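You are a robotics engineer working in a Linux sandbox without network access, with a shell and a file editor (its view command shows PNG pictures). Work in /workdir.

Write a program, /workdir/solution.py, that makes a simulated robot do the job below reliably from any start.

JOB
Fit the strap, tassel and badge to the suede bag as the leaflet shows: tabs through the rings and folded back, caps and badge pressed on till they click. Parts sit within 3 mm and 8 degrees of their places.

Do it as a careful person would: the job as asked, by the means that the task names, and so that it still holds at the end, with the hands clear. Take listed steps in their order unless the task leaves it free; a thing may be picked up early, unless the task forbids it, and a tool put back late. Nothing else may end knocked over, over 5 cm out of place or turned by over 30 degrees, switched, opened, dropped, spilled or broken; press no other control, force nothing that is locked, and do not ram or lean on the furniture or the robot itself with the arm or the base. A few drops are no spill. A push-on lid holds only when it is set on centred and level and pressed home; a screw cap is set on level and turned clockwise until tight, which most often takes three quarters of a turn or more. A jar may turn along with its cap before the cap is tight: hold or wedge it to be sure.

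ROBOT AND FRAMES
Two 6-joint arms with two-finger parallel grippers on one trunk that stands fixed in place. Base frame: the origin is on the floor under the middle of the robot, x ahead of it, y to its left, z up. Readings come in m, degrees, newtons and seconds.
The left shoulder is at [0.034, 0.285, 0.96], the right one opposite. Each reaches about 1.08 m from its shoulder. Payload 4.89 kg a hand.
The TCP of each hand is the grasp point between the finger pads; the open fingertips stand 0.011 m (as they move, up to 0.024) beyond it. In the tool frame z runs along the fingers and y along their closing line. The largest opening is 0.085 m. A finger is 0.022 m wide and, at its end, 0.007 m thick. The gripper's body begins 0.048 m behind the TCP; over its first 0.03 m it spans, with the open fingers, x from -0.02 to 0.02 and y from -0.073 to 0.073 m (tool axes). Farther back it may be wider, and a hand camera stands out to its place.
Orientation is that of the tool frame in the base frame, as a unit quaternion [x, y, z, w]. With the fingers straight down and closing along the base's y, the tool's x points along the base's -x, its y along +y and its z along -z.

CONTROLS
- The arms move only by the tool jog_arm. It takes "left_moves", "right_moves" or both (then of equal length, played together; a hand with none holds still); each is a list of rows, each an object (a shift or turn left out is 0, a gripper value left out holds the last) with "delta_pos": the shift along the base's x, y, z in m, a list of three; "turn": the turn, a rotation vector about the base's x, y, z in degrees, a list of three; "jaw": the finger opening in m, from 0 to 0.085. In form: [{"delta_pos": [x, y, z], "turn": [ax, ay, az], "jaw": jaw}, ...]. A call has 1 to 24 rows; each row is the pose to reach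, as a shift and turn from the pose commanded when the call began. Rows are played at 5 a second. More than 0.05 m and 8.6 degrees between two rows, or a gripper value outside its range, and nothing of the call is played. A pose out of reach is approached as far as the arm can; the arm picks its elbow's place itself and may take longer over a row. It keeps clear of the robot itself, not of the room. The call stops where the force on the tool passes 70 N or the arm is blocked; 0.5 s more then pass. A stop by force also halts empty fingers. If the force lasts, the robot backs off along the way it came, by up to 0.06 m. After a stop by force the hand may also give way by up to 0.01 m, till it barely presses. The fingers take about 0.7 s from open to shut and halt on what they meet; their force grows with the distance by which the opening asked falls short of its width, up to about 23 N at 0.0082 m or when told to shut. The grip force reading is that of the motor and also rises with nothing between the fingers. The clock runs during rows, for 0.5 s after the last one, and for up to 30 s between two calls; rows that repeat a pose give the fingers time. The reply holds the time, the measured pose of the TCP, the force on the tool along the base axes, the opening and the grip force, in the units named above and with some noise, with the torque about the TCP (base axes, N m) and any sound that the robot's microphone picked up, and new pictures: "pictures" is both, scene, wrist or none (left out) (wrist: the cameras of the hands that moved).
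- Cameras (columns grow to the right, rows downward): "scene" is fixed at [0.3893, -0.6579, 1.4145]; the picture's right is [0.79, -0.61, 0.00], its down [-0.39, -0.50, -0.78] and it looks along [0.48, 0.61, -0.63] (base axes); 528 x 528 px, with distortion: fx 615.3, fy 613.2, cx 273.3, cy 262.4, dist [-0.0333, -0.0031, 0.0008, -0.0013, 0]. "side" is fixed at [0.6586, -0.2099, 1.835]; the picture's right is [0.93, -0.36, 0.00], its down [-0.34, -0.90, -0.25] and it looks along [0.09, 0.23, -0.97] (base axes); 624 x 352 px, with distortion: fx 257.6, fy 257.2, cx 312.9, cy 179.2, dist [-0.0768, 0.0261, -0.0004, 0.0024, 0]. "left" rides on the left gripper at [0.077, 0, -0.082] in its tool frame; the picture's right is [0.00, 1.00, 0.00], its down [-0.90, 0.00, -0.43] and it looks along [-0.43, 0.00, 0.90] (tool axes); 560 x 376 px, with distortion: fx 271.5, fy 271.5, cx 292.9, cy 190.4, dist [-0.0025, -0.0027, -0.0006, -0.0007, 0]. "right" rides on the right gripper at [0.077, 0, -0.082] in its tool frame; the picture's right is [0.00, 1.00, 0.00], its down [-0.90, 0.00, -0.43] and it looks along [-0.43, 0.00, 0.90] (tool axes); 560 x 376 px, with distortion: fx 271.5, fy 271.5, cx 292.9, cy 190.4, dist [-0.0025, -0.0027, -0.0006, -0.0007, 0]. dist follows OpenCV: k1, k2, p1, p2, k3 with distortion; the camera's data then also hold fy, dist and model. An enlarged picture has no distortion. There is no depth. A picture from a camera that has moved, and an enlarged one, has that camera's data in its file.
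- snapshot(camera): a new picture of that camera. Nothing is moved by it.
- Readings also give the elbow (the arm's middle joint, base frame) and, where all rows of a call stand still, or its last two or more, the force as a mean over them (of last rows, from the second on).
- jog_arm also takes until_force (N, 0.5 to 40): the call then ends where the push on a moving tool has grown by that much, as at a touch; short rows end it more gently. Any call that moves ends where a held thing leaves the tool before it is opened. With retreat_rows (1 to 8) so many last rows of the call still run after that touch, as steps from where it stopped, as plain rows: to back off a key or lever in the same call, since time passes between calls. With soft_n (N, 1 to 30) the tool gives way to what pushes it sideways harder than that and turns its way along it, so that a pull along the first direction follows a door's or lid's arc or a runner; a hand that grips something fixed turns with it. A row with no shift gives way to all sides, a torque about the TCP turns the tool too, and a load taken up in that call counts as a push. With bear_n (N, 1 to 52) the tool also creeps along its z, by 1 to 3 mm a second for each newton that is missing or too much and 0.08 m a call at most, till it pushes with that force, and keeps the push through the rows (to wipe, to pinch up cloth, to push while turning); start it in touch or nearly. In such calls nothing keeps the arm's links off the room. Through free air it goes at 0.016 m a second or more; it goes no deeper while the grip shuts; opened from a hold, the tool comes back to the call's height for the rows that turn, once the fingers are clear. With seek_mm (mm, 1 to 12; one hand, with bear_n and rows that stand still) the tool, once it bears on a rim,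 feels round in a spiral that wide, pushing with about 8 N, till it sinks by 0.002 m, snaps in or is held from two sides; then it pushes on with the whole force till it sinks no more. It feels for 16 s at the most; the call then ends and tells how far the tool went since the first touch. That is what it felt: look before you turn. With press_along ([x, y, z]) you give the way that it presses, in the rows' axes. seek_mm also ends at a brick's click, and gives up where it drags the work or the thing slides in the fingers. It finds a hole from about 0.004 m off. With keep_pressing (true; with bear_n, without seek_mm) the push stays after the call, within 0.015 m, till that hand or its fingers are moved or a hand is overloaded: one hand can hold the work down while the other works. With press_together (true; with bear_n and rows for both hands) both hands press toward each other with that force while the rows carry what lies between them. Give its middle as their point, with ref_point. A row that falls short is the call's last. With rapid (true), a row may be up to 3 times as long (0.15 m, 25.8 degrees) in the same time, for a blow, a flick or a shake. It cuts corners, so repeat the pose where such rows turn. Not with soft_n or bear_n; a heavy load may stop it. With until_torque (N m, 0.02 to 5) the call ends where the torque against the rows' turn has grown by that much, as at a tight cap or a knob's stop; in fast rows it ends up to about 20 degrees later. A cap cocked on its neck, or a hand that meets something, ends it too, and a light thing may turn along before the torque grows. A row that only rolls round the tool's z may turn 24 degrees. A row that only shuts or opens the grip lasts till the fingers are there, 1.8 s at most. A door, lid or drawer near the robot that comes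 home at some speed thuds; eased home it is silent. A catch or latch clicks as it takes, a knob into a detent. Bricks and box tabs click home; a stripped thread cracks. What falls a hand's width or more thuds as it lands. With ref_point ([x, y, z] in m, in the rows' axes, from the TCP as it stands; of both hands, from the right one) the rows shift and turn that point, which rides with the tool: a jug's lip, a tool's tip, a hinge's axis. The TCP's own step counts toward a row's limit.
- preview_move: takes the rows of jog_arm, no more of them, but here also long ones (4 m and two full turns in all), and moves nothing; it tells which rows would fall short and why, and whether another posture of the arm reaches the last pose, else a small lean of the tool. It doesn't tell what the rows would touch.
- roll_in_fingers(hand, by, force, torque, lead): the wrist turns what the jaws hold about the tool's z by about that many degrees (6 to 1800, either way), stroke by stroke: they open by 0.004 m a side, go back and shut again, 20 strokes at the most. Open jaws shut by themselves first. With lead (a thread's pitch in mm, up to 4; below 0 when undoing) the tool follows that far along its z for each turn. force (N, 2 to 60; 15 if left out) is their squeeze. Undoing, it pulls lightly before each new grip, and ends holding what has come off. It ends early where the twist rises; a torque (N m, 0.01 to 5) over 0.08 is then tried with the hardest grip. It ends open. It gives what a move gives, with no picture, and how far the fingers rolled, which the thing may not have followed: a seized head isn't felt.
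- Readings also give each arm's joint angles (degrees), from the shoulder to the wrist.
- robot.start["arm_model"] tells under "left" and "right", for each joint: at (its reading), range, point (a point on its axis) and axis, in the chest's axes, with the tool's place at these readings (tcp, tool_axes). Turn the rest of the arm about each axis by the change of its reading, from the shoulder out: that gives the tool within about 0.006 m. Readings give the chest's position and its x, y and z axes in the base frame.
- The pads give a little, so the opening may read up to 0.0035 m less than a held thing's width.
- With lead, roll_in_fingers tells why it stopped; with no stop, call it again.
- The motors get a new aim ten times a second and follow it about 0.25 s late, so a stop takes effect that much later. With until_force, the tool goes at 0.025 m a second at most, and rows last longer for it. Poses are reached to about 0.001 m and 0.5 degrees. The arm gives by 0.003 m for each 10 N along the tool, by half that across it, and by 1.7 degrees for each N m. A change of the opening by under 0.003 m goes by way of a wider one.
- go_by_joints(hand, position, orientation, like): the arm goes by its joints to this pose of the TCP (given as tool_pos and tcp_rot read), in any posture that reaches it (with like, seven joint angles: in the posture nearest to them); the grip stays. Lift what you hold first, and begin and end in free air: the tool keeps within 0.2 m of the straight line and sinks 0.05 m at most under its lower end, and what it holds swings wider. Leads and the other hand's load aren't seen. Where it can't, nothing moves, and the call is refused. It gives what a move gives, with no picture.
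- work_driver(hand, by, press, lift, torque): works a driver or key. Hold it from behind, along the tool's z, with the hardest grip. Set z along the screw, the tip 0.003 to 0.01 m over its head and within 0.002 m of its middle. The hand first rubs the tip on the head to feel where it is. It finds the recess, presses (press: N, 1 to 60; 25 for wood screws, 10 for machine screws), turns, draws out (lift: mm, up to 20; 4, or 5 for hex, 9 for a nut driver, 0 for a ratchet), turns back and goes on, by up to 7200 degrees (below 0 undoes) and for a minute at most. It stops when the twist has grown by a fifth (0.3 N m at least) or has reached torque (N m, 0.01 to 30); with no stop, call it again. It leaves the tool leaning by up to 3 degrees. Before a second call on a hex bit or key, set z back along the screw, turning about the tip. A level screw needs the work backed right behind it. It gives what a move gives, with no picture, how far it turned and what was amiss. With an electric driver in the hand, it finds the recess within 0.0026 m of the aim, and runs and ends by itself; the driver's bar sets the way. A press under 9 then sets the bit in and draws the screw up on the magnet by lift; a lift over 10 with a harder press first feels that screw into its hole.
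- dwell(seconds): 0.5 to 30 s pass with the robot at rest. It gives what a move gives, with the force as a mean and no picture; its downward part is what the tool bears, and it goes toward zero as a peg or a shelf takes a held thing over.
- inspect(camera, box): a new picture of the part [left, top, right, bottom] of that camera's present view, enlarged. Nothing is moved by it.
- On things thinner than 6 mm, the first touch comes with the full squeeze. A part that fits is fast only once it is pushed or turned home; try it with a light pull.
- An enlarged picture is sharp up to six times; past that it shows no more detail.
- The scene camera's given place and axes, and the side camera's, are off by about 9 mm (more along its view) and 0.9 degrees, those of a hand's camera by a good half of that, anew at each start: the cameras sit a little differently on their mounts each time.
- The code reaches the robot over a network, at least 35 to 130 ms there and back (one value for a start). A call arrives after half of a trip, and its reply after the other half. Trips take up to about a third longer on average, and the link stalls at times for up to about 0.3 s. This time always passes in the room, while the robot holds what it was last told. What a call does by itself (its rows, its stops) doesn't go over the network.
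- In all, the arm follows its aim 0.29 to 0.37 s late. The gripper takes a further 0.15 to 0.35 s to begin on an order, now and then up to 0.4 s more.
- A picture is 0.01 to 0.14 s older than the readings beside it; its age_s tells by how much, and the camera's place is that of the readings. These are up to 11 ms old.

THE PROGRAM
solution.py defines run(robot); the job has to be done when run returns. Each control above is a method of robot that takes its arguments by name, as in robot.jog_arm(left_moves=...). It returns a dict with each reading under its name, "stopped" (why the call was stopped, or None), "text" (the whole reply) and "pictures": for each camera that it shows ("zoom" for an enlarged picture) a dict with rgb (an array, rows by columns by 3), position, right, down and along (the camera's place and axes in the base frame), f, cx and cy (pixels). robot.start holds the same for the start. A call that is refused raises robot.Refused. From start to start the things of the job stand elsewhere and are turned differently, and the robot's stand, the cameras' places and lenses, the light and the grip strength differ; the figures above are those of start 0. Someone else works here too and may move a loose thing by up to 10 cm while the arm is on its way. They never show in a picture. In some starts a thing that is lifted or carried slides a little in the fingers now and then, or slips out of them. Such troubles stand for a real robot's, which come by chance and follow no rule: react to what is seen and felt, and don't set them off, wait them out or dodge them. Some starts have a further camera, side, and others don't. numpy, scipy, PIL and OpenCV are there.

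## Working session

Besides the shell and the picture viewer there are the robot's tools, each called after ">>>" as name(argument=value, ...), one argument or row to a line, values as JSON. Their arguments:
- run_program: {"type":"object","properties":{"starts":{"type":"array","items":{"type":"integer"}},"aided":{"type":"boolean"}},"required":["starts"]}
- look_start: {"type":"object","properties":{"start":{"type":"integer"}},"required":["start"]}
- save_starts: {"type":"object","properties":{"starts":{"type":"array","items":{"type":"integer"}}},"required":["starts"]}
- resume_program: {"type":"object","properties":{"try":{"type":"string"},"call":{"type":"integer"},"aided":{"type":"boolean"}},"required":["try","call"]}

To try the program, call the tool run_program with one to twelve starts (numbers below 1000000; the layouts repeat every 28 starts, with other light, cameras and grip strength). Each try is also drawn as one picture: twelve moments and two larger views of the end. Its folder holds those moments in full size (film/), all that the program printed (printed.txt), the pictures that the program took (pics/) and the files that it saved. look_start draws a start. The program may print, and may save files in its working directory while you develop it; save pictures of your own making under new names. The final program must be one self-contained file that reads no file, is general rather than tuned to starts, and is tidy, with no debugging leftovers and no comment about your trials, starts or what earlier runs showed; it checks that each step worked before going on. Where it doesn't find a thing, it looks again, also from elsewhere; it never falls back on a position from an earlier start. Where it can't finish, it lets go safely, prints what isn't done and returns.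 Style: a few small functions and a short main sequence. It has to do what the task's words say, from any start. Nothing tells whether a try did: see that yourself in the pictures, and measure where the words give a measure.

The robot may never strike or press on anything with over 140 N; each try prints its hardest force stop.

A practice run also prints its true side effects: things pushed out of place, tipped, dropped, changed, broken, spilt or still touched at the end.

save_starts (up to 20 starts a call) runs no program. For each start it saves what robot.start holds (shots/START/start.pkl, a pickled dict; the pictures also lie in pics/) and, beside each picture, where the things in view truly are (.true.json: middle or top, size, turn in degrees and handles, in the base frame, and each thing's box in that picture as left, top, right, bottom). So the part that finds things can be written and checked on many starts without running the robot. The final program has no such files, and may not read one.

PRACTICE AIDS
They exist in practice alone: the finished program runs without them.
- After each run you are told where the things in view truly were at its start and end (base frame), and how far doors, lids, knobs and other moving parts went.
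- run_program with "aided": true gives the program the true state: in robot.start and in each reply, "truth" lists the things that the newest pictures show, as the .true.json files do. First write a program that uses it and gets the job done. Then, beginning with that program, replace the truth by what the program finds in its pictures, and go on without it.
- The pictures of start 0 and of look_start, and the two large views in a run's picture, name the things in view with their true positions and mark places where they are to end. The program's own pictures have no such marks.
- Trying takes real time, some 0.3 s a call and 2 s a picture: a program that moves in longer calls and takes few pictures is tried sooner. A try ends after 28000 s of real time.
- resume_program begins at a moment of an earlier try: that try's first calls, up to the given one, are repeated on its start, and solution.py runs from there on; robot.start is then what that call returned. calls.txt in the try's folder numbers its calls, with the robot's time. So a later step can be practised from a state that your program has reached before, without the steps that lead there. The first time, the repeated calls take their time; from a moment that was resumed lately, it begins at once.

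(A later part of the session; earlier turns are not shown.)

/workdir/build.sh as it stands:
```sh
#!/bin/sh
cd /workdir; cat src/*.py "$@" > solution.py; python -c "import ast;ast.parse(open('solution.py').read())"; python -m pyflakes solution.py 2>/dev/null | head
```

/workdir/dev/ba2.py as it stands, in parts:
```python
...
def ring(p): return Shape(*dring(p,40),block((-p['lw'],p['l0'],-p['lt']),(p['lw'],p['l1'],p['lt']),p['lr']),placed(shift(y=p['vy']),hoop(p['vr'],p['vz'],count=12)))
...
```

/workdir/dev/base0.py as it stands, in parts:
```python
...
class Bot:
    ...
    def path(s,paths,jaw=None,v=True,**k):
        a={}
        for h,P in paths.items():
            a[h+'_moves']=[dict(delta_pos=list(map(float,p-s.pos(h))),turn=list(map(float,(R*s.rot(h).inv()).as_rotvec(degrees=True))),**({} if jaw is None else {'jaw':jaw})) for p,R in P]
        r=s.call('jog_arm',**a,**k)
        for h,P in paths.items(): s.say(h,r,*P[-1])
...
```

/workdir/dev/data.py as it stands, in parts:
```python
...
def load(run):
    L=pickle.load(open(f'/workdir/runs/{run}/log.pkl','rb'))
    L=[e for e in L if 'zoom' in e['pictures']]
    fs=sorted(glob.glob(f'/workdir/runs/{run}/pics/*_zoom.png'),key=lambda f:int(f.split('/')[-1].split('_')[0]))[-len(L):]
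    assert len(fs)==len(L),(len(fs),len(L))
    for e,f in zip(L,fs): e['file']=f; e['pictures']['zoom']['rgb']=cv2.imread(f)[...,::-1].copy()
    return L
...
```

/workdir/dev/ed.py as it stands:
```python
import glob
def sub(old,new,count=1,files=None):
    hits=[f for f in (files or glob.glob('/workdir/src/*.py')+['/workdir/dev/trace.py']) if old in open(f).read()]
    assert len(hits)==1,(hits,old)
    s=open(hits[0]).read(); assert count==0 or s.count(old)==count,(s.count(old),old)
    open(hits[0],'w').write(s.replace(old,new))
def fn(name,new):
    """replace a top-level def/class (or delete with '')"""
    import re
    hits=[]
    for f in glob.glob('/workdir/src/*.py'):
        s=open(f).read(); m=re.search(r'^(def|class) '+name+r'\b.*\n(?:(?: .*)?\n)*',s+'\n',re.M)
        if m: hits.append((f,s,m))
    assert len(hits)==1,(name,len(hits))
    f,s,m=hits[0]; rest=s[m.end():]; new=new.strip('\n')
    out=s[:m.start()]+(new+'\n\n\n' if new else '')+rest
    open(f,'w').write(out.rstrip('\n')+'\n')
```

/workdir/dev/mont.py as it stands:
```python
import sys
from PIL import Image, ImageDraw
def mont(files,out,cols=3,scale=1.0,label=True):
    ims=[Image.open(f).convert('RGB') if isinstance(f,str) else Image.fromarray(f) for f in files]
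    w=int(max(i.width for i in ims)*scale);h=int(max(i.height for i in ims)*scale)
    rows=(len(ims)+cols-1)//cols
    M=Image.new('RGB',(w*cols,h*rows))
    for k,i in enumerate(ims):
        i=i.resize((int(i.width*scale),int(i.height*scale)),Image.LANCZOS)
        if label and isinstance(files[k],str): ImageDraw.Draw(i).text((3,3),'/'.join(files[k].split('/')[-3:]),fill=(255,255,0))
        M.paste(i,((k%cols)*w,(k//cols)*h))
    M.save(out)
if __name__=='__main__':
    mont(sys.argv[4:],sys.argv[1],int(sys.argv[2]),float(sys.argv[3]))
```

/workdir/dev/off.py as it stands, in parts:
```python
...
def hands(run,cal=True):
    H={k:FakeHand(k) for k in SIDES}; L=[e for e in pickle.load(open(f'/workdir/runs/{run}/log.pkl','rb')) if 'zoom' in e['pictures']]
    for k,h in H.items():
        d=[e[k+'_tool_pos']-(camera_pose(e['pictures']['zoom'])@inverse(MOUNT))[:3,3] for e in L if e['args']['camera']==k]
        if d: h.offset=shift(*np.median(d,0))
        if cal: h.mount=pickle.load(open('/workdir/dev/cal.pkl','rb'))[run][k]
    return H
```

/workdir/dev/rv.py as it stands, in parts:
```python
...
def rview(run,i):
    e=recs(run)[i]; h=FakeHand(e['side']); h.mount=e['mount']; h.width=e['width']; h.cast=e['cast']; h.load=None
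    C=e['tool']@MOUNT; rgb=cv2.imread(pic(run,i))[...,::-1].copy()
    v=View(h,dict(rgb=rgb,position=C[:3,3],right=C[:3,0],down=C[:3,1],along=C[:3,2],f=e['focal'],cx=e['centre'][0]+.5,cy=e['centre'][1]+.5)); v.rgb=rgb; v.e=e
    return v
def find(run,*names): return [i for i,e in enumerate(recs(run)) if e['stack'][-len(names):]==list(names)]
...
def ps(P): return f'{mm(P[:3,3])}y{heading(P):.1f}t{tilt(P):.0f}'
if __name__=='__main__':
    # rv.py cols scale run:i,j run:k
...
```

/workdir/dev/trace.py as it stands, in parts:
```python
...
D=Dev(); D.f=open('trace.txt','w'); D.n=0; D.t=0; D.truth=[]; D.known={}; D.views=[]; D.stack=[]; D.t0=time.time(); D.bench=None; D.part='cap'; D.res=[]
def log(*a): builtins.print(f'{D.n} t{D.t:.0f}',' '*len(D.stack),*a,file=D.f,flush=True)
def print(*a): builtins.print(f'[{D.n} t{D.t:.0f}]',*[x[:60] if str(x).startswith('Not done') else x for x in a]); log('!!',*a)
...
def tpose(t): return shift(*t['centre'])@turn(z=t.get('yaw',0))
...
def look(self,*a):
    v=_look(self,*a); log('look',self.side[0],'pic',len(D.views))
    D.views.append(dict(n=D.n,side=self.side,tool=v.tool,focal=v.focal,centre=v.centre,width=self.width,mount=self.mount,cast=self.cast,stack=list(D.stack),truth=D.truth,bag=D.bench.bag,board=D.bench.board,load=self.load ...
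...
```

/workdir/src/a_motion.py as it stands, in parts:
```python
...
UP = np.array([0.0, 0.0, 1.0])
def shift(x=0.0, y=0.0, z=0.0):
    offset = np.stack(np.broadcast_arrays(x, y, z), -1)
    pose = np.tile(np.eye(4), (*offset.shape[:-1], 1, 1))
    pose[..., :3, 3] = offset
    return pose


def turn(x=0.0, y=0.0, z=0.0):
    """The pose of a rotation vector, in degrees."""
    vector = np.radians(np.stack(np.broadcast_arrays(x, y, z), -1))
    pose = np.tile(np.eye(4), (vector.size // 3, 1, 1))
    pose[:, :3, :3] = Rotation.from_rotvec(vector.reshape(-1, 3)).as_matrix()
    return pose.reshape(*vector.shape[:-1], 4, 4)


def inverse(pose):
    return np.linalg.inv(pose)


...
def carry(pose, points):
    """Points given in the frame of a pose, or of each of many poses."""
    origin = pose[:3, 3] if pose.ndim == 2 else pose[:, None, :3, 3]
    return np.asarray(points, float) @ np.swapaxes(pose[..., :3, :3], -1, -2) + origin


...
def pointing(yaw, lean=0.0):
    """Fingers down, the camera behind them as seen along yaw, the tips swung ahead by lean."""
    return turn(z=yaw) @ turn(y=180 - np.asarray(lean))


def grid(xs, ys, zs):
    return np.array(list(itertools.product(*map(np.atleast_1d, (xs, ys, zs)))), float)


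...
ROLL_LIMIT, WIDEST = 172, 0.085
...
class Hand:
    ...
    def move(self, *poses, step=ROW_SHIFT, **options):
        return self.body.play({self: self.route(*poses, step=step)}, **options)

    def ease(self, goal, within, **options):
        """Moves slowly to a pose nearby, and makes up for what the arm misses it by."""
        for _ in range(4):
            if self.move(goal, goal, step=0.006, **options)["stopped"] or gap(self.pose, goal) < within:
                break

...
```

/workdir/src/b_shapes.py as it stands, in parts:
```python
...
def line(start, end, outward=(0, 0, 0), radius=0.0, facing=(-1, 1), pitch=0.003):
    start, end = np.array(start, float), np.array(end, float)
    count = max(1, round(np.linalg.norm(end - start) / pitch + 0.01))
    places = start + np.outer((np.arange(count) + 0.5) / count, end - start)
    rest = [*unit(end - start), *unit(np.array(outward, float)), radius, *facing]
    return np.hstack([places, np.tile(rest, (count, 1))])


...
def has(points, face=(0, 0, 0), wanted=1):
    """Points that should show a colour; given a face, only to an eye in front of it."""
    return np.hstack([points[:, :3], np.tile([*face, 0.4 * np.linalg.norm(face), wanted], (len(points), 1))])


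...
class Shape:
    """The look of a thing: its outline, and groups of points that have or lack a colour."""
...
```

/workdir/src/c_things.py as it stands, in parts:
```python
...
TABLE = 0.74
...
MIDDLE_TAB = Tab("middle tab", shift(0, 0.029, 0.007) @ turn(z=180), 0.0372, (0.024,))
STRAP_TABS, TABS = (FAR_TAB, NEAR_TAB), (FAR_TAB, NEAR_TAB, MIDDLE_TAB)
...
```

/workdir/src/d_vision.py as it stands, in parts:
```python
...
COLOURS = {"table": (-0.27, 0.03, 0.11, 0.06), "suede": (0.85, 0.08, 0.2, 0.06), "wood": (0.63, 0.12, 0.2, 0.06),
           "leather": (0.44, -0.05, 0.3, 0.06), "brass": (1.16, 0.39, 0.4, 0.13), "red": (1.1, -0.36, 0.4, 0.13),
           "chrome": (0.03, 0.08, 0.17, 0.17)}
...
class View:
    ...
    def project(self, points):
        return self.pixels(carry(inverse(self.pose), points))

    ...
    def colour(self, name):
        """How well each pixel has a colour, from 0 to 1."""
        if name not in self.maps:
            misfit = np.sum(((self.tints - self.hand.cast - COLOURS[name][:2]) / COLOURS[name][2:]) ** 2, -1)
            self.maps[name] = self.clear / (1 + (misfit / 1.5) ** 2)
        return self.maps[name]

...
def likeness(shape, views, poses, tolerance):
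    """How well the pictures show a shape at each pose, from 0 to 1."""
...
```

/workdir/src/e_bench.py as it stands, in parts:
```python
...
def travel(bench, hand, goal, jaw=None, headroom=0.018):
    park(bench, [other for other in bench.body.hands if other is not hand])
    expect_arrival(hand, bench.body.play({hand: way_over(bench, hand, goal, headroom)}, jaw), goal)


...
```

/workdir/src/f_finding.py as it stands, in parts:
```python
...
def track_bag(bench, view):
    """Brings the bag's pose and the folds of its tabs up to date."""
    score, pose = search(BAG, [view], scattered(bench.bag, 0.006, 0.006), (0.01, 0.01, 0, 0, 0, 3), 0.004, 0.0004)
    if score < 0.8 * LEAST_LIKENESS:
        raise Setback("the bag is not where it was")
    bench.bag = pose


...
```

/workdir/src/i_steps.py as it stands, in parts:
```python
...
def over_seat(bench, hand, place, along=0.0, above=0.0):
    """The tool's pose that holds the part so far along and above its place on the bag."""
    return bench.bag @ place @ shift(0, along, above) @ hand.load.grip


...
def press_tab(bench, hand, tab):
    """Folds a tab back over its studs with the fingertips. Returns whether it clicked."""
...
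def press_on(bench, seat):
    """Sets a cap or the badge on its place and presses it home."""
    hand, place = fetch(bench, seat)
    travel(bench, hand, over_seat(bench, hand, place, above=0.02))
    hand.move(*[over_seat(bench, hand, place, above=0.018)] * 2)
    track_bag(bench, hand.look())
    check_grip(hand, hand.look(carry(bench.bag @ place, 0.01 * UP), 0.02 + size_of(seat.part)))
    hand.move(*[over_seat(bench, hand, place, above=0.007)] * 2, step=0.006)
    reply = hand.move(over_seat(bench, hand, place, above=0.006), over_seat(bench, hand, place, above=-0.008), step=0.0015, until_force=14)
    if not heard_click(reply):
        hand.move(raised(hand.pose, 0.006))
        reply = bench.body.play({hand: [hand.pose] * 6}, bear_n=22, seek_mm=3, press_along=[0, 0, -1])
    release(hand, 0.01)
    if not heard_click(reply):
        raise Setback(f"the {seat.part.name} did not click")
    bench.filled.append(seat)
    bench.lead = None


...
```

View /workdir/v/a.png

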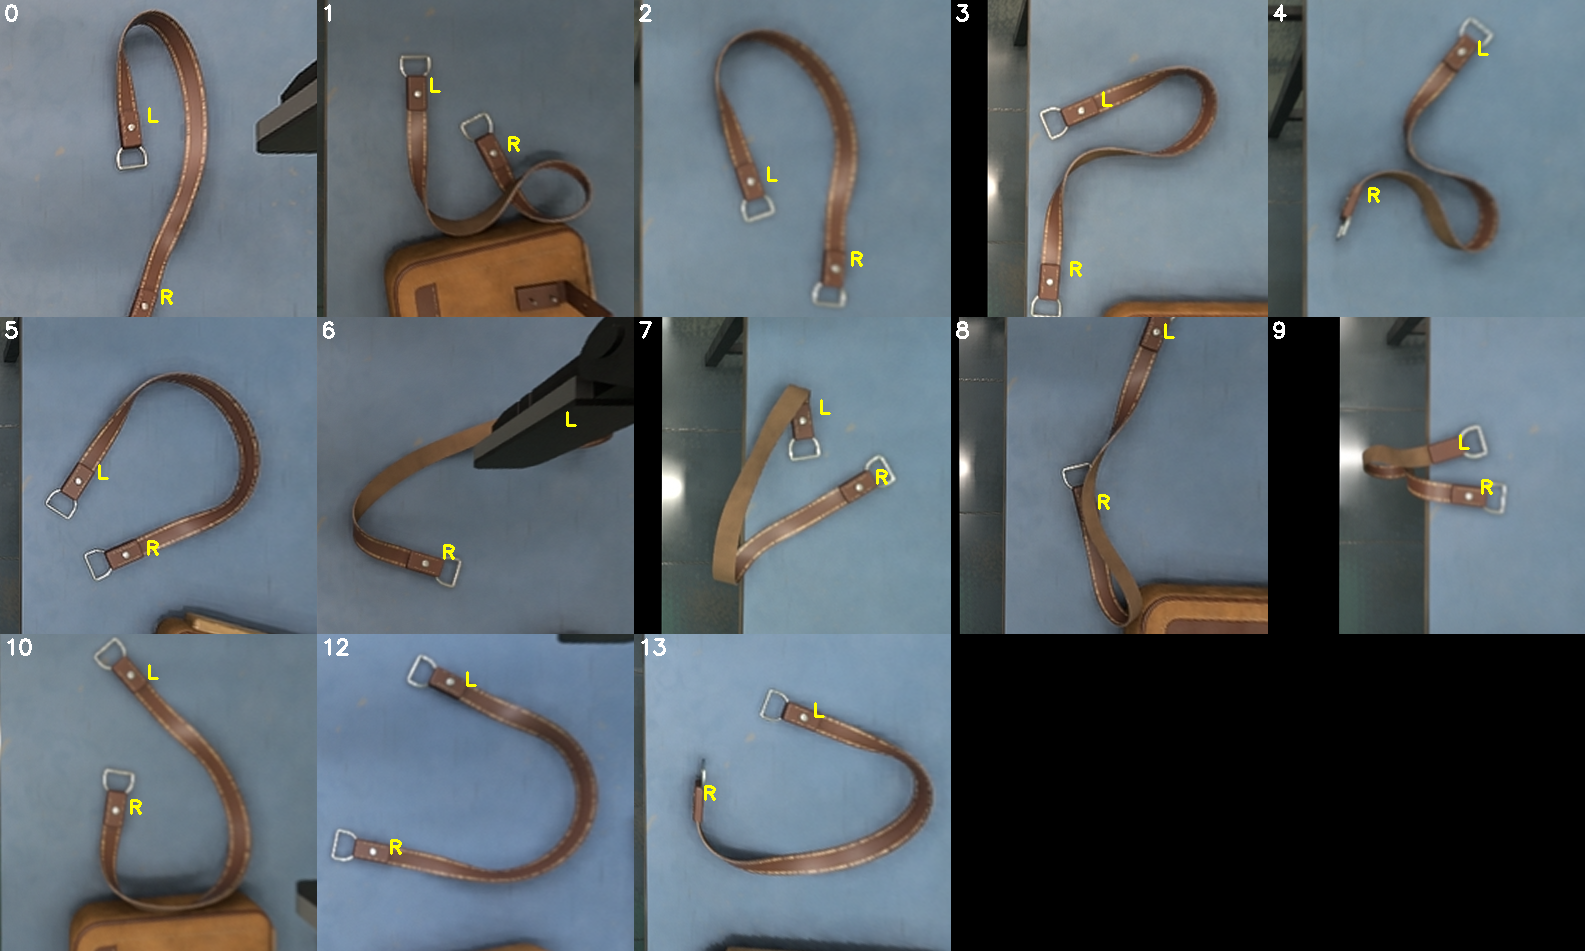

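View /workdir/start0/pics/000_scene.png

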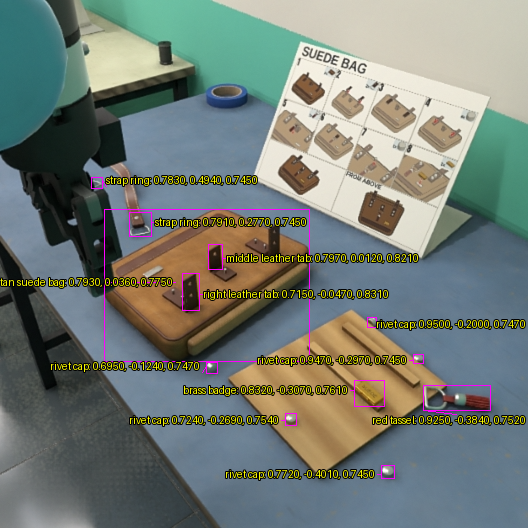

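```bash
cd /workdir && nproc; free -g | head -2; ls v | xargs
```

```text
2
               total        used        free      shared  buff/cache   available
Mem:               3           0           3           0           0           3
a.png b.png c.png
```

```bash
cd /workdir
cat > /tmp/s2.py <<'E'
import sys; sys.path.insert(0,'/workdir/dev')
from rv import *
print(pickle.load(open('/workdir/dev/cal.pkl','rb')).keys())
for s in (4,7):
    r=f'012_start{s}'; L=load(r); H=hands(r)
    for i,e in enumerate(L):
        if e['args']['camera']=='left' and not isinstance(e['tag'],tuple): print(i,e['tag'],np.round(e['pictures']['zoom']['position'],2),np.round(e['pictures']['zoom']['along'],2),e['args']['box'])
    break
v=rview('014_start7',0); im=v.rgb
t=v.tints-np.median(v.tints[(v.colour('table')>0.15)&(v.tints[...,0]<0)],0)+COLOURS['table'][:2]
st=[x for x in v.e['truth'] if 'shoulder' in x['name']][0]; p=v.project(np.array(st['centre'])); print(p)
x,y=p.astype(int); c=t[y-60:y+60,x-60:x+60].reshape(-1,2); c=c[c[:,0]>0.2]
h,a,b=np.histogram2d(c[:,0],c[:,1],bins=[np.arange(0.2,1,0.1),np.arange(-0.12,0.2,0.03)]); print(b.round(2)); print(h.astype(int))
E
python /tmp/s2.py
```

```text
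dict_keys(['003_start0', '012_start0', '012_start2', '012_start4', '012_start7', '012_start9', '012_start12'])
1 survey0 [0.6  0.28 1.2 ] [ 0.43 -0.   -0.9 ] [0, 0, 560, 376]
2 tab [0.7  0.13 0.99] [ 0.43  0.01 -0.9 ] [0, 0, 560, 376]
4 survey1 [0.6  0.28 1.2 ] [ 0.42 -0.   -0.91] [0, 0, 560, 376]
7 tile [0.6  0.28 1.2 ] [ 0.42 -0.   -0.91] [0, 0, 300, 260]
8 tile [0.6  0.28 1.2 ] [ 0.42 -0.   -0.91] [260, 0, 560, 260]
21 cal [0.79 0.08 1.02] [-0.15  0.41 -0.9 ] [0, 0, 560, 376]
22 cal [0.62 0.2  0.98] [ 0.69 -0.17 -0.71] [0, 0, 560, 376]
23 cal [0.81 0.22 1.02] [-0.27 -0.33 -0.9 ] [0, 0, 560, 376]
[260.1193  93.6977]
[-0.12 -0.09 -0.06 -0.03  0.    0.03  0.06  0.09  0.12  0.15  0.18]
[[  0   0  47 170 101  29   0   0   0   0]
 [  0   6 346 312 141  30   0   0   0   0]
 [  0  27 358  85 249  38   0   0   0   0]
 [  0   1  63  23 837 667   0   0   0   0]
 [  0   0   1   5   0   0   0   0   0   0]
 [  0   0   0   0   0   0   0   0   0   0]
 [  0   0   0   0   0   0   0   0   0   0]]
```

```bash
cd /workdir/dev && python - <<'E'
from ed import *
sub("""    hand.move(*[over_seat(bench, hand, place, above=0.018)] * 2)
""","""    hand.ease(over_seat(bench, hand, place, above=0.018), 0.002)
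""")
sub("""    hand.move(*[over_seat(bench, hand, place, above=0.007)] * 2, step=0.006)
""","""    hand.ease(over_seat(bench, hand, place, above=0.007), 0.0004, until_force=4)
""")
E
cd .. && cat > dev/x.py <<'E'
def strap_shots(bench):
    hand=bench.body.left
    c=np.mean([t['centre'] for t in D.truth if 'strap' in t['name']],0); c[2]=TABLE
    for yaw in (-100,0,100):
        travel(bench,hand,shift(*c)@turn(z=yaw)@shift(-0.12,0,0.32)@pointing(0),WIDEST); D.stack.append('strap'); hand.look(); D.stack.pop()
def fold_all(bench):
    hand=bench.body.left
    for tab in TABS:
        if tab is MIDDLE_TAB: hand=bench.body.right
        travel(bench,hand,bench.bag@tab.root@shift(0,0.04,0.085)@pointing(90),0.05); track_bag(bench,hand.look())
        press_tab(bench,hand,tab); bench.folds[tab]=90
_steps=steps
def steps(bench):
    s=_steps(bench); odd=any('cap' in t['name'] and t['tilt']>20 for t in D.truth)
    return s[:4]+[('shots',strap_shots)]+([('folds',fold_all)]+[x for x in s if 'press on the cap' in x[0]] if odd else [])
E
./build.sh dev/trace.py dev/x.py
```

```text
(no output)
```

>>> run_program(
  starts=[1,6,12,13,8,9,7,4],
  aided=true,
)

```text
start 1: the program ran to its end; ended at 316 s after 206 calls; force stops 0; side effects: none; picture: runs/018_start1/film.png
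truly, at the start (base frame, m): tan suede bag middle [0.767, 0.021, 0.775], turned -81.0 degrees; red tassel middle [0.626, -0.216, 0.751], turned 21.0 degrees; strap ring middle [0.677, 0.345, 0.745], turned -179.0 degrees; strap ring middle [0.763, 0.272, 0.745], turned -153.0 degrees; rivet cap middle [0.698, -0.246, 0.754], turned -86.0 degrees; rivet cap middle [0.907, -0.324, 0.745], turned 97.0 degrees; rivet cap middle [0.891, -0.215, 0.747], turned 163.0 degrees; rivet cap middle [0.725, -0.418, 0.754], turned -171.0 degrees; rivet cap middle [0.814, -0.251, 0.754], turned -20.0 degrees; brass badge middle [0.78, -0.37, 0.761], turned -90.0 degrees; rivet board middle [0.768, -0.32, 0.749], turned -90.0 degrees; middle leather tab middle [0.791, 0.024, 0.821], turned to 0.0 degrees (shut 90.0, open 0.0); left leather tab middle [0.824, 0.12, 0.831], turned to -0.0 degrees (shut 90.0, open 0.0); looped shoulder strap middle [0.761, 0.226, 0.757], its own corners [[0.665, 0.329, 0.745], [0.781, 0.264, 0.746], [0.76, 0.253, 0.746], [0.689, 0.329, 0.745]], 75% lying open; right leather tab middle [0.85, -0.058, 0.831], turned to -0.0 degrees (shut 90.0, open 0.0)
truly, at the end (base frame, m): tan suede bag middle [0.764, -0.012, 0.775], turned -1.0 degrees; red tassel middle [0.626, -0.216, 0.751], turned 21.0 degrees; strap ring middle [0.677, 0.346, 0.745], turned -178.0 degrees; strap ring middle [0.762, 0.272, 0.745], turned -146.0 degrees; rivet cap middle [0.855, 0.037, 0.81], turned -43.0 degrees; rivet cap middle [0.675, 0.016, 0.81], turned 27.0 degrees; rivet cap middle [0.765, 0.036, 0.81], turned 153.0 degrees; rivet cap middle [0.675, 0.038, 0.81], turned -112.0 degrees; rivet cap middle [0.854, 0.015, 0.81], turned -126.0 degrees; brass badge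 middle [0.78, -0.37, 0.761], turned -90.0 degrees
truly, parts that move: middle leather tab turns from 90 (shut) to 0 (open) degrees: 0 at the start, -0.8 to 90 on the way, 90 at the end; left leather tab turns from 90 (shut) to 0 (open) degrees: -0 at the start, -0 to 90 on the way, 90 at the end; right leather tab turns from 90 (shut) to 0 (open) degrees: -0 at the start, -0 to 90 on the way, 90 at the end
[206 t316] Strap, tassel and badge are fitted.
[206 t316] real 216 pics 69

start 6: the program ran to its end; ended at 440 s after 267 calls; force stops 0; side effects: none; picture: runs/018_start6/film.png
truly, at the start (base frame, m): tan suede bag middle [0.866, -0.186, 0.775], turned -64.0 degrees; red tassel middle [0.724, -0.584, 0.756], turned 59.0 degrees; strap ring middle [0.83, 0.244, 0.745], turned -102.0 degrees; strap ring middle [0.713, 0.077, 0.745], turned 74.0 degrees; rivet cap middle [0.745, -0.467, 0.754], turned 71.0 degrees; rivet cap middle [0.807, -0.44, 0.754], turned -160.0 degrees; rivet cap middle [0.856, -0.383, 0.747], turned -166.0 degrees; rivet cap middle [0.924, -0.55, 0.745], turned 152.0 degrees; rivet cap middle [0.597, -0.319, 0.745], turned -115.0 degrees; brass badge middle [0.811, -0.581, 0.761], turned -77.0 degrees; looped shoulder strap middle [0.745, 0.192, 0.757], its own corners [[0.843, 0.229, 0.745], [0.695, 0.07, 0.745], [0.701, 0.093, 0.745], [0.848, 0.253, 0.745]], 99% lying open; left leather tab middle [0.889, -0.074, 0.831], turned to 0.0 degrees (shut 90.0, open 0.0); rivet board middle [0.788, -0.535, 0.749], turned -77.0 degrees; middle leather tab middle [0.888, -0.175, 0.821], turned to -0.0 degrees (shut 90.0, open 0.0)
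truly, at the end (base frame, m): tan suede bag middle [0.764, -0.081, 0.775], turned 1.0 degrees; red tassel middle [0.724, -0.584, 0.756], turned 59.0 degrees; strap ring middle [0.83, 0.244, 0.745], turned -102.0 degrees; strap ring middle [0.713, 0.077, 0.745], turned 74.0 degrees; rivet cap middle [0.854, -0.031, 0.81], turned 123.0 degrees; rivet cap middle [0.854, -0.052, 0.811], turned -106.0 degrees; rivet cap middle [0.875, -0.042, 0.802], turned -168.0 degrees; rivet cap middle [0.856, -0.053, 0.82], turned 87.0 degrees; rivet cap middle [0.885, -0.035, 0.803], turned -46.0 degrees; brass badge middle [0.811, -0.581, 0.761], turned -77.0 degrees
truly, parts that move: left leather tab turns from 90 (shut) to 0 (open) degrees: 0 at the start, 0 to 90 on the way, 90 at the end; middle leather tab turns from 90 (shut) to 0 (open) degrees: -0 at the start, -1.1 to 90 on the way, 90 at the end; right leather tab turns from 90 (shut) to 0 (open) degrees: 0 at the start, 0 to 90 on the way, 90 at the end
[95 t175] press on the cap 2 of the right-hand tab: the cap did not click
[134 t225] press on the cap 2 of the right-hand tab: the cap slipped out of the fingers
[182 t309] press on the cap 2 of the right-hand tab: the cap did not click
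[229 t374] press on the cap 2 of the right-hand tab: the cap did not click
[264 t434] press on the cap 2 of the right-hand tab: the cap did not click
[267 t440] Not done: press on the cap 2 of the right-hand tab; press on
[267 t440] real 328 pics 87

start 12: the program ran to its end; ended at 717 s after 478 calls; force stops 0; side effects: none; picture: runs/018_start12/film.png
truly, at the start (base frame, m): tan suede bag middle [0.838, -0.017, 0.775], turned 106.0 degrees; red tassel middle [0.865, -0.317, 0.753], turned -89.0 degrees; strap ring middle [0.788, 0.459, 0.745], turned -117.0 degrees; strap ring middle [0.695, 0.254, 0.745], turned -101.0 degrees; rivet cap middle [0.747, -0.209, 0.747], turned -158.0 degrees; rivet cap middle [0.779, -0.409, 0.754], turned 143.0 degrees; rivet cap middle [0.641, -0.318, 0.754], turned -14.0 degrees; rivet cap middle [0.695, -0.289, 0.754], turned 33.0 degrees; rivet cap middle [0.814, -0.435, 0.745], turned -97.0 degrees; brass badge middle [0.733, -0.367, 0.761], turned -88.0 degrees; right leather tab middle [0.745, 0.05, 0.831], turned to 0.0 degrees (shut 90.0, open 0.0); rivet board middle [0.72, -0.318, 0.749], turned -88.0 degrees; left leather tab middle [0.794, -0.123, 0.831], turned to 0.0 degrees (shut 90.0, open 0.0); middle leather tab middle [0.814, -0.024, 0.821], turned to -0.0 degrees (shut 90.0, open 0.0)
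truly, at the end (base frame, m): tan suede bag middle [0.749, 0.077, 0.775], turned -9.0 degrees; red tassel middle [0.865, -0.317, 0.753], turned -89.0 degrees; strap ring middle [0.788, 0.459, 0.745], turned -117.0 degrees; strap ring middle [0.695, 0.254, 0.745], turned -101.0 degrees; rivet cap middle [0.656, 0.122, 0.811], turned -134.0 degrees; rivet cap middle [0.846, 0.112, 0.81], turned 127.0 degrees; rivet cap middle [0.842, 0.09, 0.81], turned 25.0 degrees; rivet cap middle [0.668, 0.139, 0.81], turned 77.0 degrees; rivet cap middle [0.66, 0.105, 0.809], turned 20.0 degrees; brass badge middle [0.733, -0.367, 0.761], turned -88.0 degrees; left leather tab middle [0.667, 0.132, 0.803], turned to 90.0 degrees (shut 90.0, open 0.0); rivet board middle [0.72, -0.318, 0.749], turned -88.0 degrees
truly, parts that move: right leather tab turns from 90 (shut) to 0 (open) degrees: 0 at the start, 0 to 90 on the way, 90 at the end; left leather tab turns from 90 (shut) to 0 (open) degrees: 0 at the start, 0 to 90 on the way, 90 at the end; middle leather tab turns from 90 (shut) to 0 (open) degrees: -0 at the start, -15.4 to 90 on the way, 90 at the end
[197 t350] press on the cap 2 of the left-hand tab: the cap did not click
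[251 t436] press on the cap 2 of the left-hand tab: the cap did not click
[325 t526] press on the cap 2 of the left-hand tab: no loose cap is to be seen
[400 t618] press on the cap 2 of the left-hand tab: no loose cap is to be seen
[475 t710] press on the cap 2 of the left-hand tab: no loose cap is to be seen
[478 t716] Not done: press on the cap 2 of the left-hand tab; press on 
[478 t716] real 525 pics 231

start 13: the program ran to its end; ended at 417 s after 274 calls; force stops 0; side effects: none; picture: runs/018_start13/film.png
truly, at the start (base frame, m): tan suede bag middle [0.779, -0.132, 0.775], turned -5.0 degrees; red tassel middle [0.613, -0.495, 0.747], turned -143.0 degrees; strap ring middle [0.744, 0.265, 0.745], turned -111.0 degrees; strap ring middle [0.63, 0.175, 0.756], turned 17.0 degrees; rivet cap middle [0.915, -0.53, 0.745], turned -114.0 degrees; rivet cap middle [0.77, -0.665, 0.745], turned -9.0 degrees; rivet cap middle [0.843, -0.385, 0.745], turned 152.0 degrees; rivet cap middle [0.631, -0.57, 0.745], turned -67.0 degrees; rivet cap middle [0.749, -0.453, 0.754], turned -9.0 degrees; brass badge middle [0.78, -0.57, 0.761], turned -90.0 degrees; left leather tab middle [0.695, -0.054, 0.831], turned to 0.0 degrees (shut 90.0, open 0.0); middle leather tab middle [0.781, -0.107, 0.821], turned to -0.0 degrees (shut 90.0, open 0.0); rivet board middle [0.768, -0.52, 0.749], turned -90.0 degrees; looped shoulder strap middle [0.78, 0.147, 0.749], its own corners [[0.755, 0.248, 0.745], [0.625, 0.158, 0.766], [0.631, 0.16, 0.743], [0.764, 0.27, 0.745]], 91% lying open; right leather tab middle [0.875, -0.069, 0.831], turned to 0.0 degrees (shut 90.0, open 0.0)
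truly, at the end (base frame, m): tan suede bag middle [0.753, -0.098, 0.775], turned 0.0 degrees; red tassel middle [0.613, -0.495, 0.747], turned -143.0 degrees; strap ring middle [0.744, 0.265, 0.745], turned -111.0 degrees; strap ring middle [0.63, 0.175, 0.756], turned 17.0 degrees; rivet cap middle [0.843, -0.07, 0.81], turned -25.0 degrees; rivet cap middle [0.752, -0.049, 0.81], turned 79.0 degrees; rivet cap middle [0.842, -0.048, 0.81], turned -158.0 degrees; rivet cap middle [0.662, -0.049, 0.81], turned 128.0 degrees; rivet cap middle [0.663, -0.071, 0.81], turned 80.0 degrees; brass badge middle [0.78, -0.57, 0.761], turned -90.0 degrees
truly, parts that move: left leather tab turns from 90 (shut) to 0 (open) degrees: 0 at the start, 0 to 90 on the way, 90 at the end; middle leather tab turns from 90 (shut) to 0 (open) degrees: -0 at the start, -0.3 to 90 on the way, 90 at the end; right leather tab turns from 90 (shut) to 0 (open) degrees: 0 at the start, 0 to 90 on the way, 90 at the end
[98 t180] press on the cap 2 of the right-hand tab: the cap did not click
[274 t417] Strap, tassel and badge are fitted.
[274 t417] real 299 pics 87

start 8: the program ran to its end; ended at 159 s after 84 calls; force stops 0; side effects: none; picture: runs/018_start8/film.png
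truly, at the start (base frame, m): tan suede bag middle [0.851, 0.073, 0.775], turned 178.0 degrees; red tassel middle [0.652, -0.214, 0.756], turned 108.0 degrees; strap ring middle [0.75, 0.505, 0.745], turned 159.0 degrees; strap ring middle [0.661, 0.3, 0.745], turned -166.0 degrees; rivet cap middle [0.894, -0.103, 0.745], turned -77.0 degrees; rivet cap middle [0.923, -0.151, 0.745], turned -171.0 degrees; rivet cap middle [0.852, -0.171, 0.754], turned 109.0 degrees; rivet cap middle [0.881, -0.357, 0.745], turned -46.0 degrees; rivet cap middle [0.695, -0.285, 0.754], turned -67.0 degrees; brass badge middle [0.756, -0.234, 0.761], turned -82.0 degrees; looped shoulder strap middle [0.691, 0.293, 0.76], its own corners [[0.733, 0.494, 0.745], [0.677, 0.288, 0.746], [0.653, 0.282, 0.746], [0.755, 0.485, 0.745]], 79% lying open; rivet board middle [0.737, -0.186, 0.749], turned -82.0 degrees; right leather tab middle [0.758, 0.006, 0.831], turned to -0.0 degrees (shut 90.0, open 0.0); middle leather tab middle [0.85, 0.049, 0.821], turned to 0.0 degrees (shut 90.0, open 0.0)
truly, at the end (base frame, m): tan suede bag middle [0.718, 0.058, 0.775], turned 21.0 degrees; red tassel middle [0.652, -0.214, 0.756], turned 108.0 degrees; strap ring middle [0.717, 0.364, 0.745], turned 163.0 degrees; strap ring middle [0.653, 0.31, 0.745], turned 121.0 degrees; rivet cap middle [0.894, -0.103, 0.745], turned -77.0 degrees; rivet cap middle [0.923, -0.151, 0.745], turned -171.0 degrees; rivet cap middle [0.852, -0.171, 0.754], turned 109.0 degrees; rivet cap middle [0.881, -0.357, 0.745], turned -46.0 degrees; rivet cap middle [0.695, -0.285, 0.754], turned -67.0 degrees; brass badge middle [0.756, -0.234, 0.761], turned -82.0 degrees; left leather tab middle [0.609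, 0.091, 0.831], turned to 0.2 degrees (shut 90.0, open 0.0); right leather tab middle [0.777, 0.156, 0.831], turned to 0.5 degrees (shut 90.0, open 0.0); looped shoulder strap middle [0.608, 0.233, 0.747], its own corners [[0.701, 0.352, 0.745], [0.645, 0.291, 0.745], [0.633, 0.312, 0.745], [0.724, 0.345, 0.745]], 90% lying open
truly, parts that move: right leather tab turns from 90 (shut) to 0 (open) degrees: -0 at the start, -0 to 0.5 on the way, 0.5 at the end; middle leather tab turns from 90 (shut) to 0 (open) degrees: 0 at the start, -15.3 to 0.6 on the way, -1.1 at the end; left leather tab turns from 90 (shut) to 0 (open) degrees: -0 at the start, -0 to 0.2 on the way, 0.2 at the end
[58 t117] lay out the bag: the bag is still not laid out
[84 t159] Strap, tassel and badge are fitted.
[84 t159] real 113 pics 30

start 9: the program ran to its end; ended at 102 s after 49 calls; force stops 0; side effects: none; picture: runs/018_start9/film.png
truly, at the start (base frame, m): tan suede bag middle [0.858, -0.072, 0.775], turned -151.0 degrees; red tassel middle [0.723, -0.536, 0.756], turned -112.0 degrees; strap ring middle [0.649, 0.312, 0.746], turned -73.0 degrees; strap ring middle [0.676, 0.252, 0.745], turned 84.0 degrees; rivet cap middle [0.683, -0.422, 0.754], turned -62.0 degrees; rivet cap middle [0.852, -0.368, 0.754], turned -175.0 degrees; rivet cap middle [0.967, -0.335, 0.745], turned 140.0 degrees; rivet cap middle [0.694, -0.303, 0.745], turned 96.0 degrees; rivet cap middle [0.822, -0.299, 0.745], turned -156.0 degrees; brass badge middle [0.825, -0.489, 0.761], turned -81.0 degrees; right leather tab middle [0.813, -0.177, 0.831], turned to 0.0 degrees (shut 90.0, open 0.0); rivet board middle [0.805, -0.441, 0.749], turned -81.0 degrees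; looped shoulder strap middle [0.594, 0.273, 0.657], its own corners [[0.637, 0.296, 0.746], [0.659, 0.241, 0.745], [0.661, 0.265, 0.746], [0.63, 0.318, 0.746]], 55% lying open; middle leather tab middle [0.87, -0.093, 0.821], turned to -0.0 degrees (shut 90.0, open 0.0)
truly, at the end (base frame, m): tan suede bag middle [0.79, -0.024, 0.775], turned 0.0 degrees; red tassel middle [0.723, -0.536, 0.756], turned -112.0 degrees; strap ring middle [0.649, 0.312, 0.746], turned -73.0 degrees; strap ring middle [0.676, 0.252, 0.745], turned 84.0 degrees; rivet cap middle [0.683, -0.422, 0.754], turned -62.0 degrees; rivet cap middle [0.852, -0.368, 0.754], turned -175.0 degrees; rivet cap middle [0.967, -0.335, 0.745], turned 140.0 degrees; rivet cap middle [0.694, -0.303, 0.745], turned 96.0 degrees; rivet cap middle [0.822, -0.299, 0.745], turned -156.0 degrees; brass badge middle [0.825, -0.489, 0.761], turned -81.0 degrees
truly, parts that move: right leather tab turns from 90 (shut) to 0 (open) degrees: 0 at the start, 0 to 0 on the way, -0 at the end; middle leather tab turns from 90 (shut) to 0 (open) degrees: -0 at the start, -0.2 to 3.3 on the way, -0.1 at the end; left leather tab turns from 90 (shut) to 0 (open) degrees: 0 at the start, 0 to 0.3 on the way, 0.2 at the end
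[49 t102] Strap, tassel and badge are fitted.
[49 t102] real 66 pics 19

start 7: the program ran to its end; ended at 81 s after 39 calls; force stops 0; side effects: none; picture: runs/018_start7/film.png
truly, at the start (base frame, m): tan suede bag middle [0.9, -0.088, 0.775], turned 94.0 degrees; red tassel middle [0.671, -0.134, 0.747], turned -161.0 degrees; strap ring middle [0.686, 0.378, 0.745], turned 9.0 degrees; strap ring middle [0.764, 0.318, 0.745], turned 122.0 degrees; rivet cap middle [0.744, -0.247, 0.745], turned -30.0 degrees; rivet cap middle [0.97, -0.278, 0.745], turned 150.0 degrees; rivet cap middle [0.745, -0.145, 0.745], turned 176.0 degrees; rivet cap middle [0.998, -0.4, 0.745], turned 59.0 degrees; rivet cap middle [0.851, -0.369, 0.754], turned 97.0 degrees; brass badge middle [0.798, -0.465, 0.761], turned -99.0 degrees; looped shoulder strap middle [0.643, 0.303, 0.766], its own corners [[0.695, 0.395, 0.745], [0.757, 0.3, 0.745], [0.744, 0.32, 0.745], [0.672, 0.392, 0.745]], 100% lying open; right leather tab middle [0.823, -0.003, 0.831], turned to 0.0 degrees (shut 90.0, open 0.0); left leather tab middle [0.837, -0.183, 0.831], turned to 0.0 degrees (shut 90.0, open 0.0); rivet board middle [0.795, -0.414, 0.749], turned -99.0 degrees; middle leather tab middle [0.876, -0.089, 0.821], turned to -0.0 degrees (shut 90.0, open 0.0)
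truly, at the end (base frame, m): tan suede bag middle [0.78, 0.042, 0.775], turned -9.0 degrees; red tassel middle [0.671, -0.134, 0.747], turned -161.0 degrees; strap ring middle [0.686, 0.378, 0.745], turned 9.0 degrees; strap ring middle [0.764, 0.318, 0.745], turned 122.0 degrees; rivet cap middle [0.744, -0.247, 0.745], turned -30.0 degrees; rivet cap middle [0.97, -0.278, 0.745], turned 150.0 degrees; rivet cap middle [0.745, -0.145, 0.745], turned 176.0 degrees; rivet cap middle [0.998, -0.4, 0.745], turned 59.0 degrees; rivet cap middle [0.851, -0.369, 0.754], turned 97.0 degrees; brass badge middle [0.798, -0.465, 0.761], turned -99.0 degrees; looped shoulder strap middle [0.643, 0.303, 0.766], its own corners [[0.695, 0.395, 0.745], [0.757, 0.3, 0.745], [0.744, 0.32, 0.745], [0.672, 0.392, 0.745]], 100% lying open; left leather tab middle [0.702, 0.126, 0.831], turned to -0.0 degrees (shut 90.0, open 0.0)
truly, parts that move: right leather tab turns from 90 (shut) to 0 (open) degrees: 0 at the start, 0 to 0.1 on the way, 0.1 at the end; left leather tab turns from 90 (shut) to 0 (open) degrees: 0 at the start, 0 to 0 on the way, -0 at the end; middle leather tab turns from 90 (shut) to 0 (open) degrees: -0 at the start, -0.9 to 0.2 on the way, 0 at the end
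[39 t81] Strap, tassel and badge are fitted.
[39 t81] real 49 pics 16

start 4: the program ran to its end; ended at 74 s after 38 calls; force stops 0; side effects: none; picture: runs/018_start4/film.png
truly, at the start (base frame, m): tan suede bag middle [0.774, 0.112, 0.775], turned 1.0 degrees; red tassel middle [0.747, -0.113, 0.747], turned -133.0 degrees; strap ring middle [0.811, 0.607, 0.745], turned 141.0 degrees; strap ring middle [0.663, 0.403, 0.756], turned 120.0 degrees; rivet cap middle [0.997, -0.236, 0.745], turned -175.0 degrees; rivet cap middle [0.925, -0.173, 0.745], turned 19.0 degrees; rivet cap middle [0.961, -0.252, 0.745], turned 80.0 degrees; rivet cap middle [0.756, -0.386, 0.745], turned -146.0 degrees; rivet cap middle [0.911, -0.059, 0.745], turned 171.0 degrees; brass badge middle [0.805, -0.318, 0.761], turned -91.0 degrees; left leather tab middle [0.683, 0.181, 0.831], turned to 0.0 degrees (shut 90.0, open 0.0); middle leather tab middle [0.773, 0.136, 0.821], turned to -0.0 degrees (shut 90.0, open 0.0); right leather tab middle [0.863, 0.184, 0.831], turned to 0.0 degrees (shut 90.0, open 0.0); looped shoulder strap middle [0.767, 0.452, 0.754], its own corners [[0.792, 0.602, 0.745], [0.67, 0.416, 0.743], [0.668, 0.42, 0.766], [0.811, 0.587, 0.746]], 67% lying open
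truly, at the end (base frame, m): tan suede bag middle [0.759, 0.072, 0.775], turned -9.0 degrees; red tassel middle [0.747, -0.113, 0.747], turned -133.0 degrees; strap ring middle [0.811, 0.607, 0.745], turned 141.0 degrees; strap ring middle [0.663, 0.403, 0.756], turned 120.0 degrees; rivet cap middle [0.997, -0.236, 0.745], turned -175.0 degrees; rivet cap middle [0.925, -0.173, 0.745], turned 19.0 degrees; rivet cap middle [0.961, -0.252, 0.745], turned 80.0 degrees; rivet cap middle [0.756, -0.386, 0.745], turned -146.0 degrees; rivet cap middle [0.911, -0.059, 0.745], turned 171.0 degrees; brass badge middle [0.805, -0.318, 0.761], turned -91.0 degrees; left leather tab middle [0.681, 0.155, 0.831], turned to 0.0 degrees (shut 90.0, open 0.0)
truly, parts that move: left leather tab turns from 90 (shut) to 0 (open) degrees: 0 at the start, 0 to 0 on the way, 0 at the end; middle leather tab turns from 90 (shut) to 0 (open) degrees: -0 at the start, -0.3 to -0 on the way, -0.1 at the end; right leather tab turns from 90 (shut) to 0 (open) degrees: 0 at the start, 0 to 0 on the way, 0 at the end
[38 t74] Strap, tassel and badge are fitted.
[38 t74] real 47 pics 16
```

```bash
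cd /workdir
cat > /tmp/s3.py <<'E'
import sys; sys.path.insert(0,'/workdir/dev')
from rv import *
COLOURS['lining']=(0.56,0.035,0.17,0.035)
COLOURS['grain']=(0.42,-0.045,0.3,0.04)
COLOURS['strap']=(0.45,-0.01,0.35,0.09)
LINK=0.015
SH=Shape(*(line((x,-LINK,0),(x,0,0),pitch=0.005) for x in(-0.012,0.012)),
   probes=[('strap',has(grid([-0.008,0,0.008],[-0.008,0],0))),('grain',has(grid([-0.004,0.004],-0.004,0),UP)),('lining',has(grid([-0.004,0.004],-0.004,0),-UP))])
def trace(views,ring,n=34,keep=100,kids=40):
    rng=np.random.default_rng(0)
    paths=(ring@shift(y=0.02))[None,None]; tot=np.zeros(1); per=np.zeros((1,0)); last=np.zeros((1,3))
    for k in range(n):
        par=rng.integers(len(paths),size=keep*kids)
        jit=rng.normal(size=(len(par),3))
        bend=0.7*last[par]+jit*(13,9,5)
        half=turn(*bend.T/2)
        new=paths[par,-1]@half@shift(y=LINK)@half
        sc=np.log(likeness(SH,views,new,0.001)*3+0.02)
        t=tot[par]+sc-0.02*np.sum(jit**2,1)
        o=np.argsort(-t)[:keep]
        paths=np.concatenate([paths[par[o]],new[o,None]],1); tot=t[o]; last=bend[o]; per=np.hstack([per[par[o]],sc[o,None]])
    return paths[0],np.exp(per[0])
if __name__=='__main__':
  ims=[]
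  for s in (1,6,12,13,8,9,7,4):
    r=f'018_start{s}'; V=[rview(r,i) for i in find(r,'strap')]
    T=sum([v.e['truth'] for v in V],[]); rings=list({tuple(t['centre']):t for t in T if 'ring' in t['name']}.values())
    c=np.array([t for t in T if 'shoulder' in t['name']][0]['own_corners'])
    a=min(rings,key=lambda t:t['tilt']+t['centre'][1]*-1); b=max(rings,key=lambda t:np.linalg.norm(np.subtract(t['centre'],a['centre'])))
    who='L' if np.linalg.norm(c[0]-a['centre'])<np.linalg.norm(c[1]-a['centre']) else 'R'
    t0=time.time(); P,sc=trace(V,tpose(a))
    inc=Rotation.from_matrix((inverse(P[:-1])@P[1:])[:,:3,:3]).as_rotvec(degrees=True)
    d=np.linalg.norm(P[:,:3,3]-b['centre'],axis=1)
    print(s,who,f'{time.time()-t0:.1f}s sum',inc.sum(0).round(),'score',sc.mean().round(2),sc[:-2].min().round(2),'end',d.argmin(),d.min().round(3))
    for v in V[1:2]:
        im=cv2.resize(v.rgb,None,fx=2,fy=2,interpolation=cv2.INTER_CUBIC); px=(v.project(carry(P,[(-.012,0,0),(.012,0,0)]))+.5)*2
        for p,q in px.astype(int): cv2.line(im,p,q,(255,255,0),1,cv2.LINE_AA); cv2.circle(im,p,2,(255,0,0),-1)
        m=(px.min((0,1))+px.max((0,1)))/2; ims.append(cv2.getRectSubPix(im,(380,380),tuple(map(float,m))))
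  mont(ims,'/workdir/v/a.png',4,1.0)
E
python /tmp/s3.py
```

```text
1 L 1.9s sum [147.  42. -49.] score 0.43 0.21 end 34 0.031
6 L 1.9s sum [  56. -134.  -52.] score 0.48 0.09 end 34 0.041
12 L 1.9s sum [159.   7. -69.] score 0.53 0.41 end 34 0.031
13 L 1.9s sum [ 225.   54. -128.] score 0.48 0.2 end 34 0.025
8 L 1.9s sum [-104.   59. -156.] score 0.34 0.15 end 3 0.046
9 R 1.9s sum [-50. -13.  80.] score 0.28 0.15 end 1 0.057
7 L 1.9s sum [-42. -20. -72.] score 0.15 0.08 end 0 0.114
4 L 1.9s sum [  8.  44. -29.] score 0.42 0.24 end 34 0.022
```

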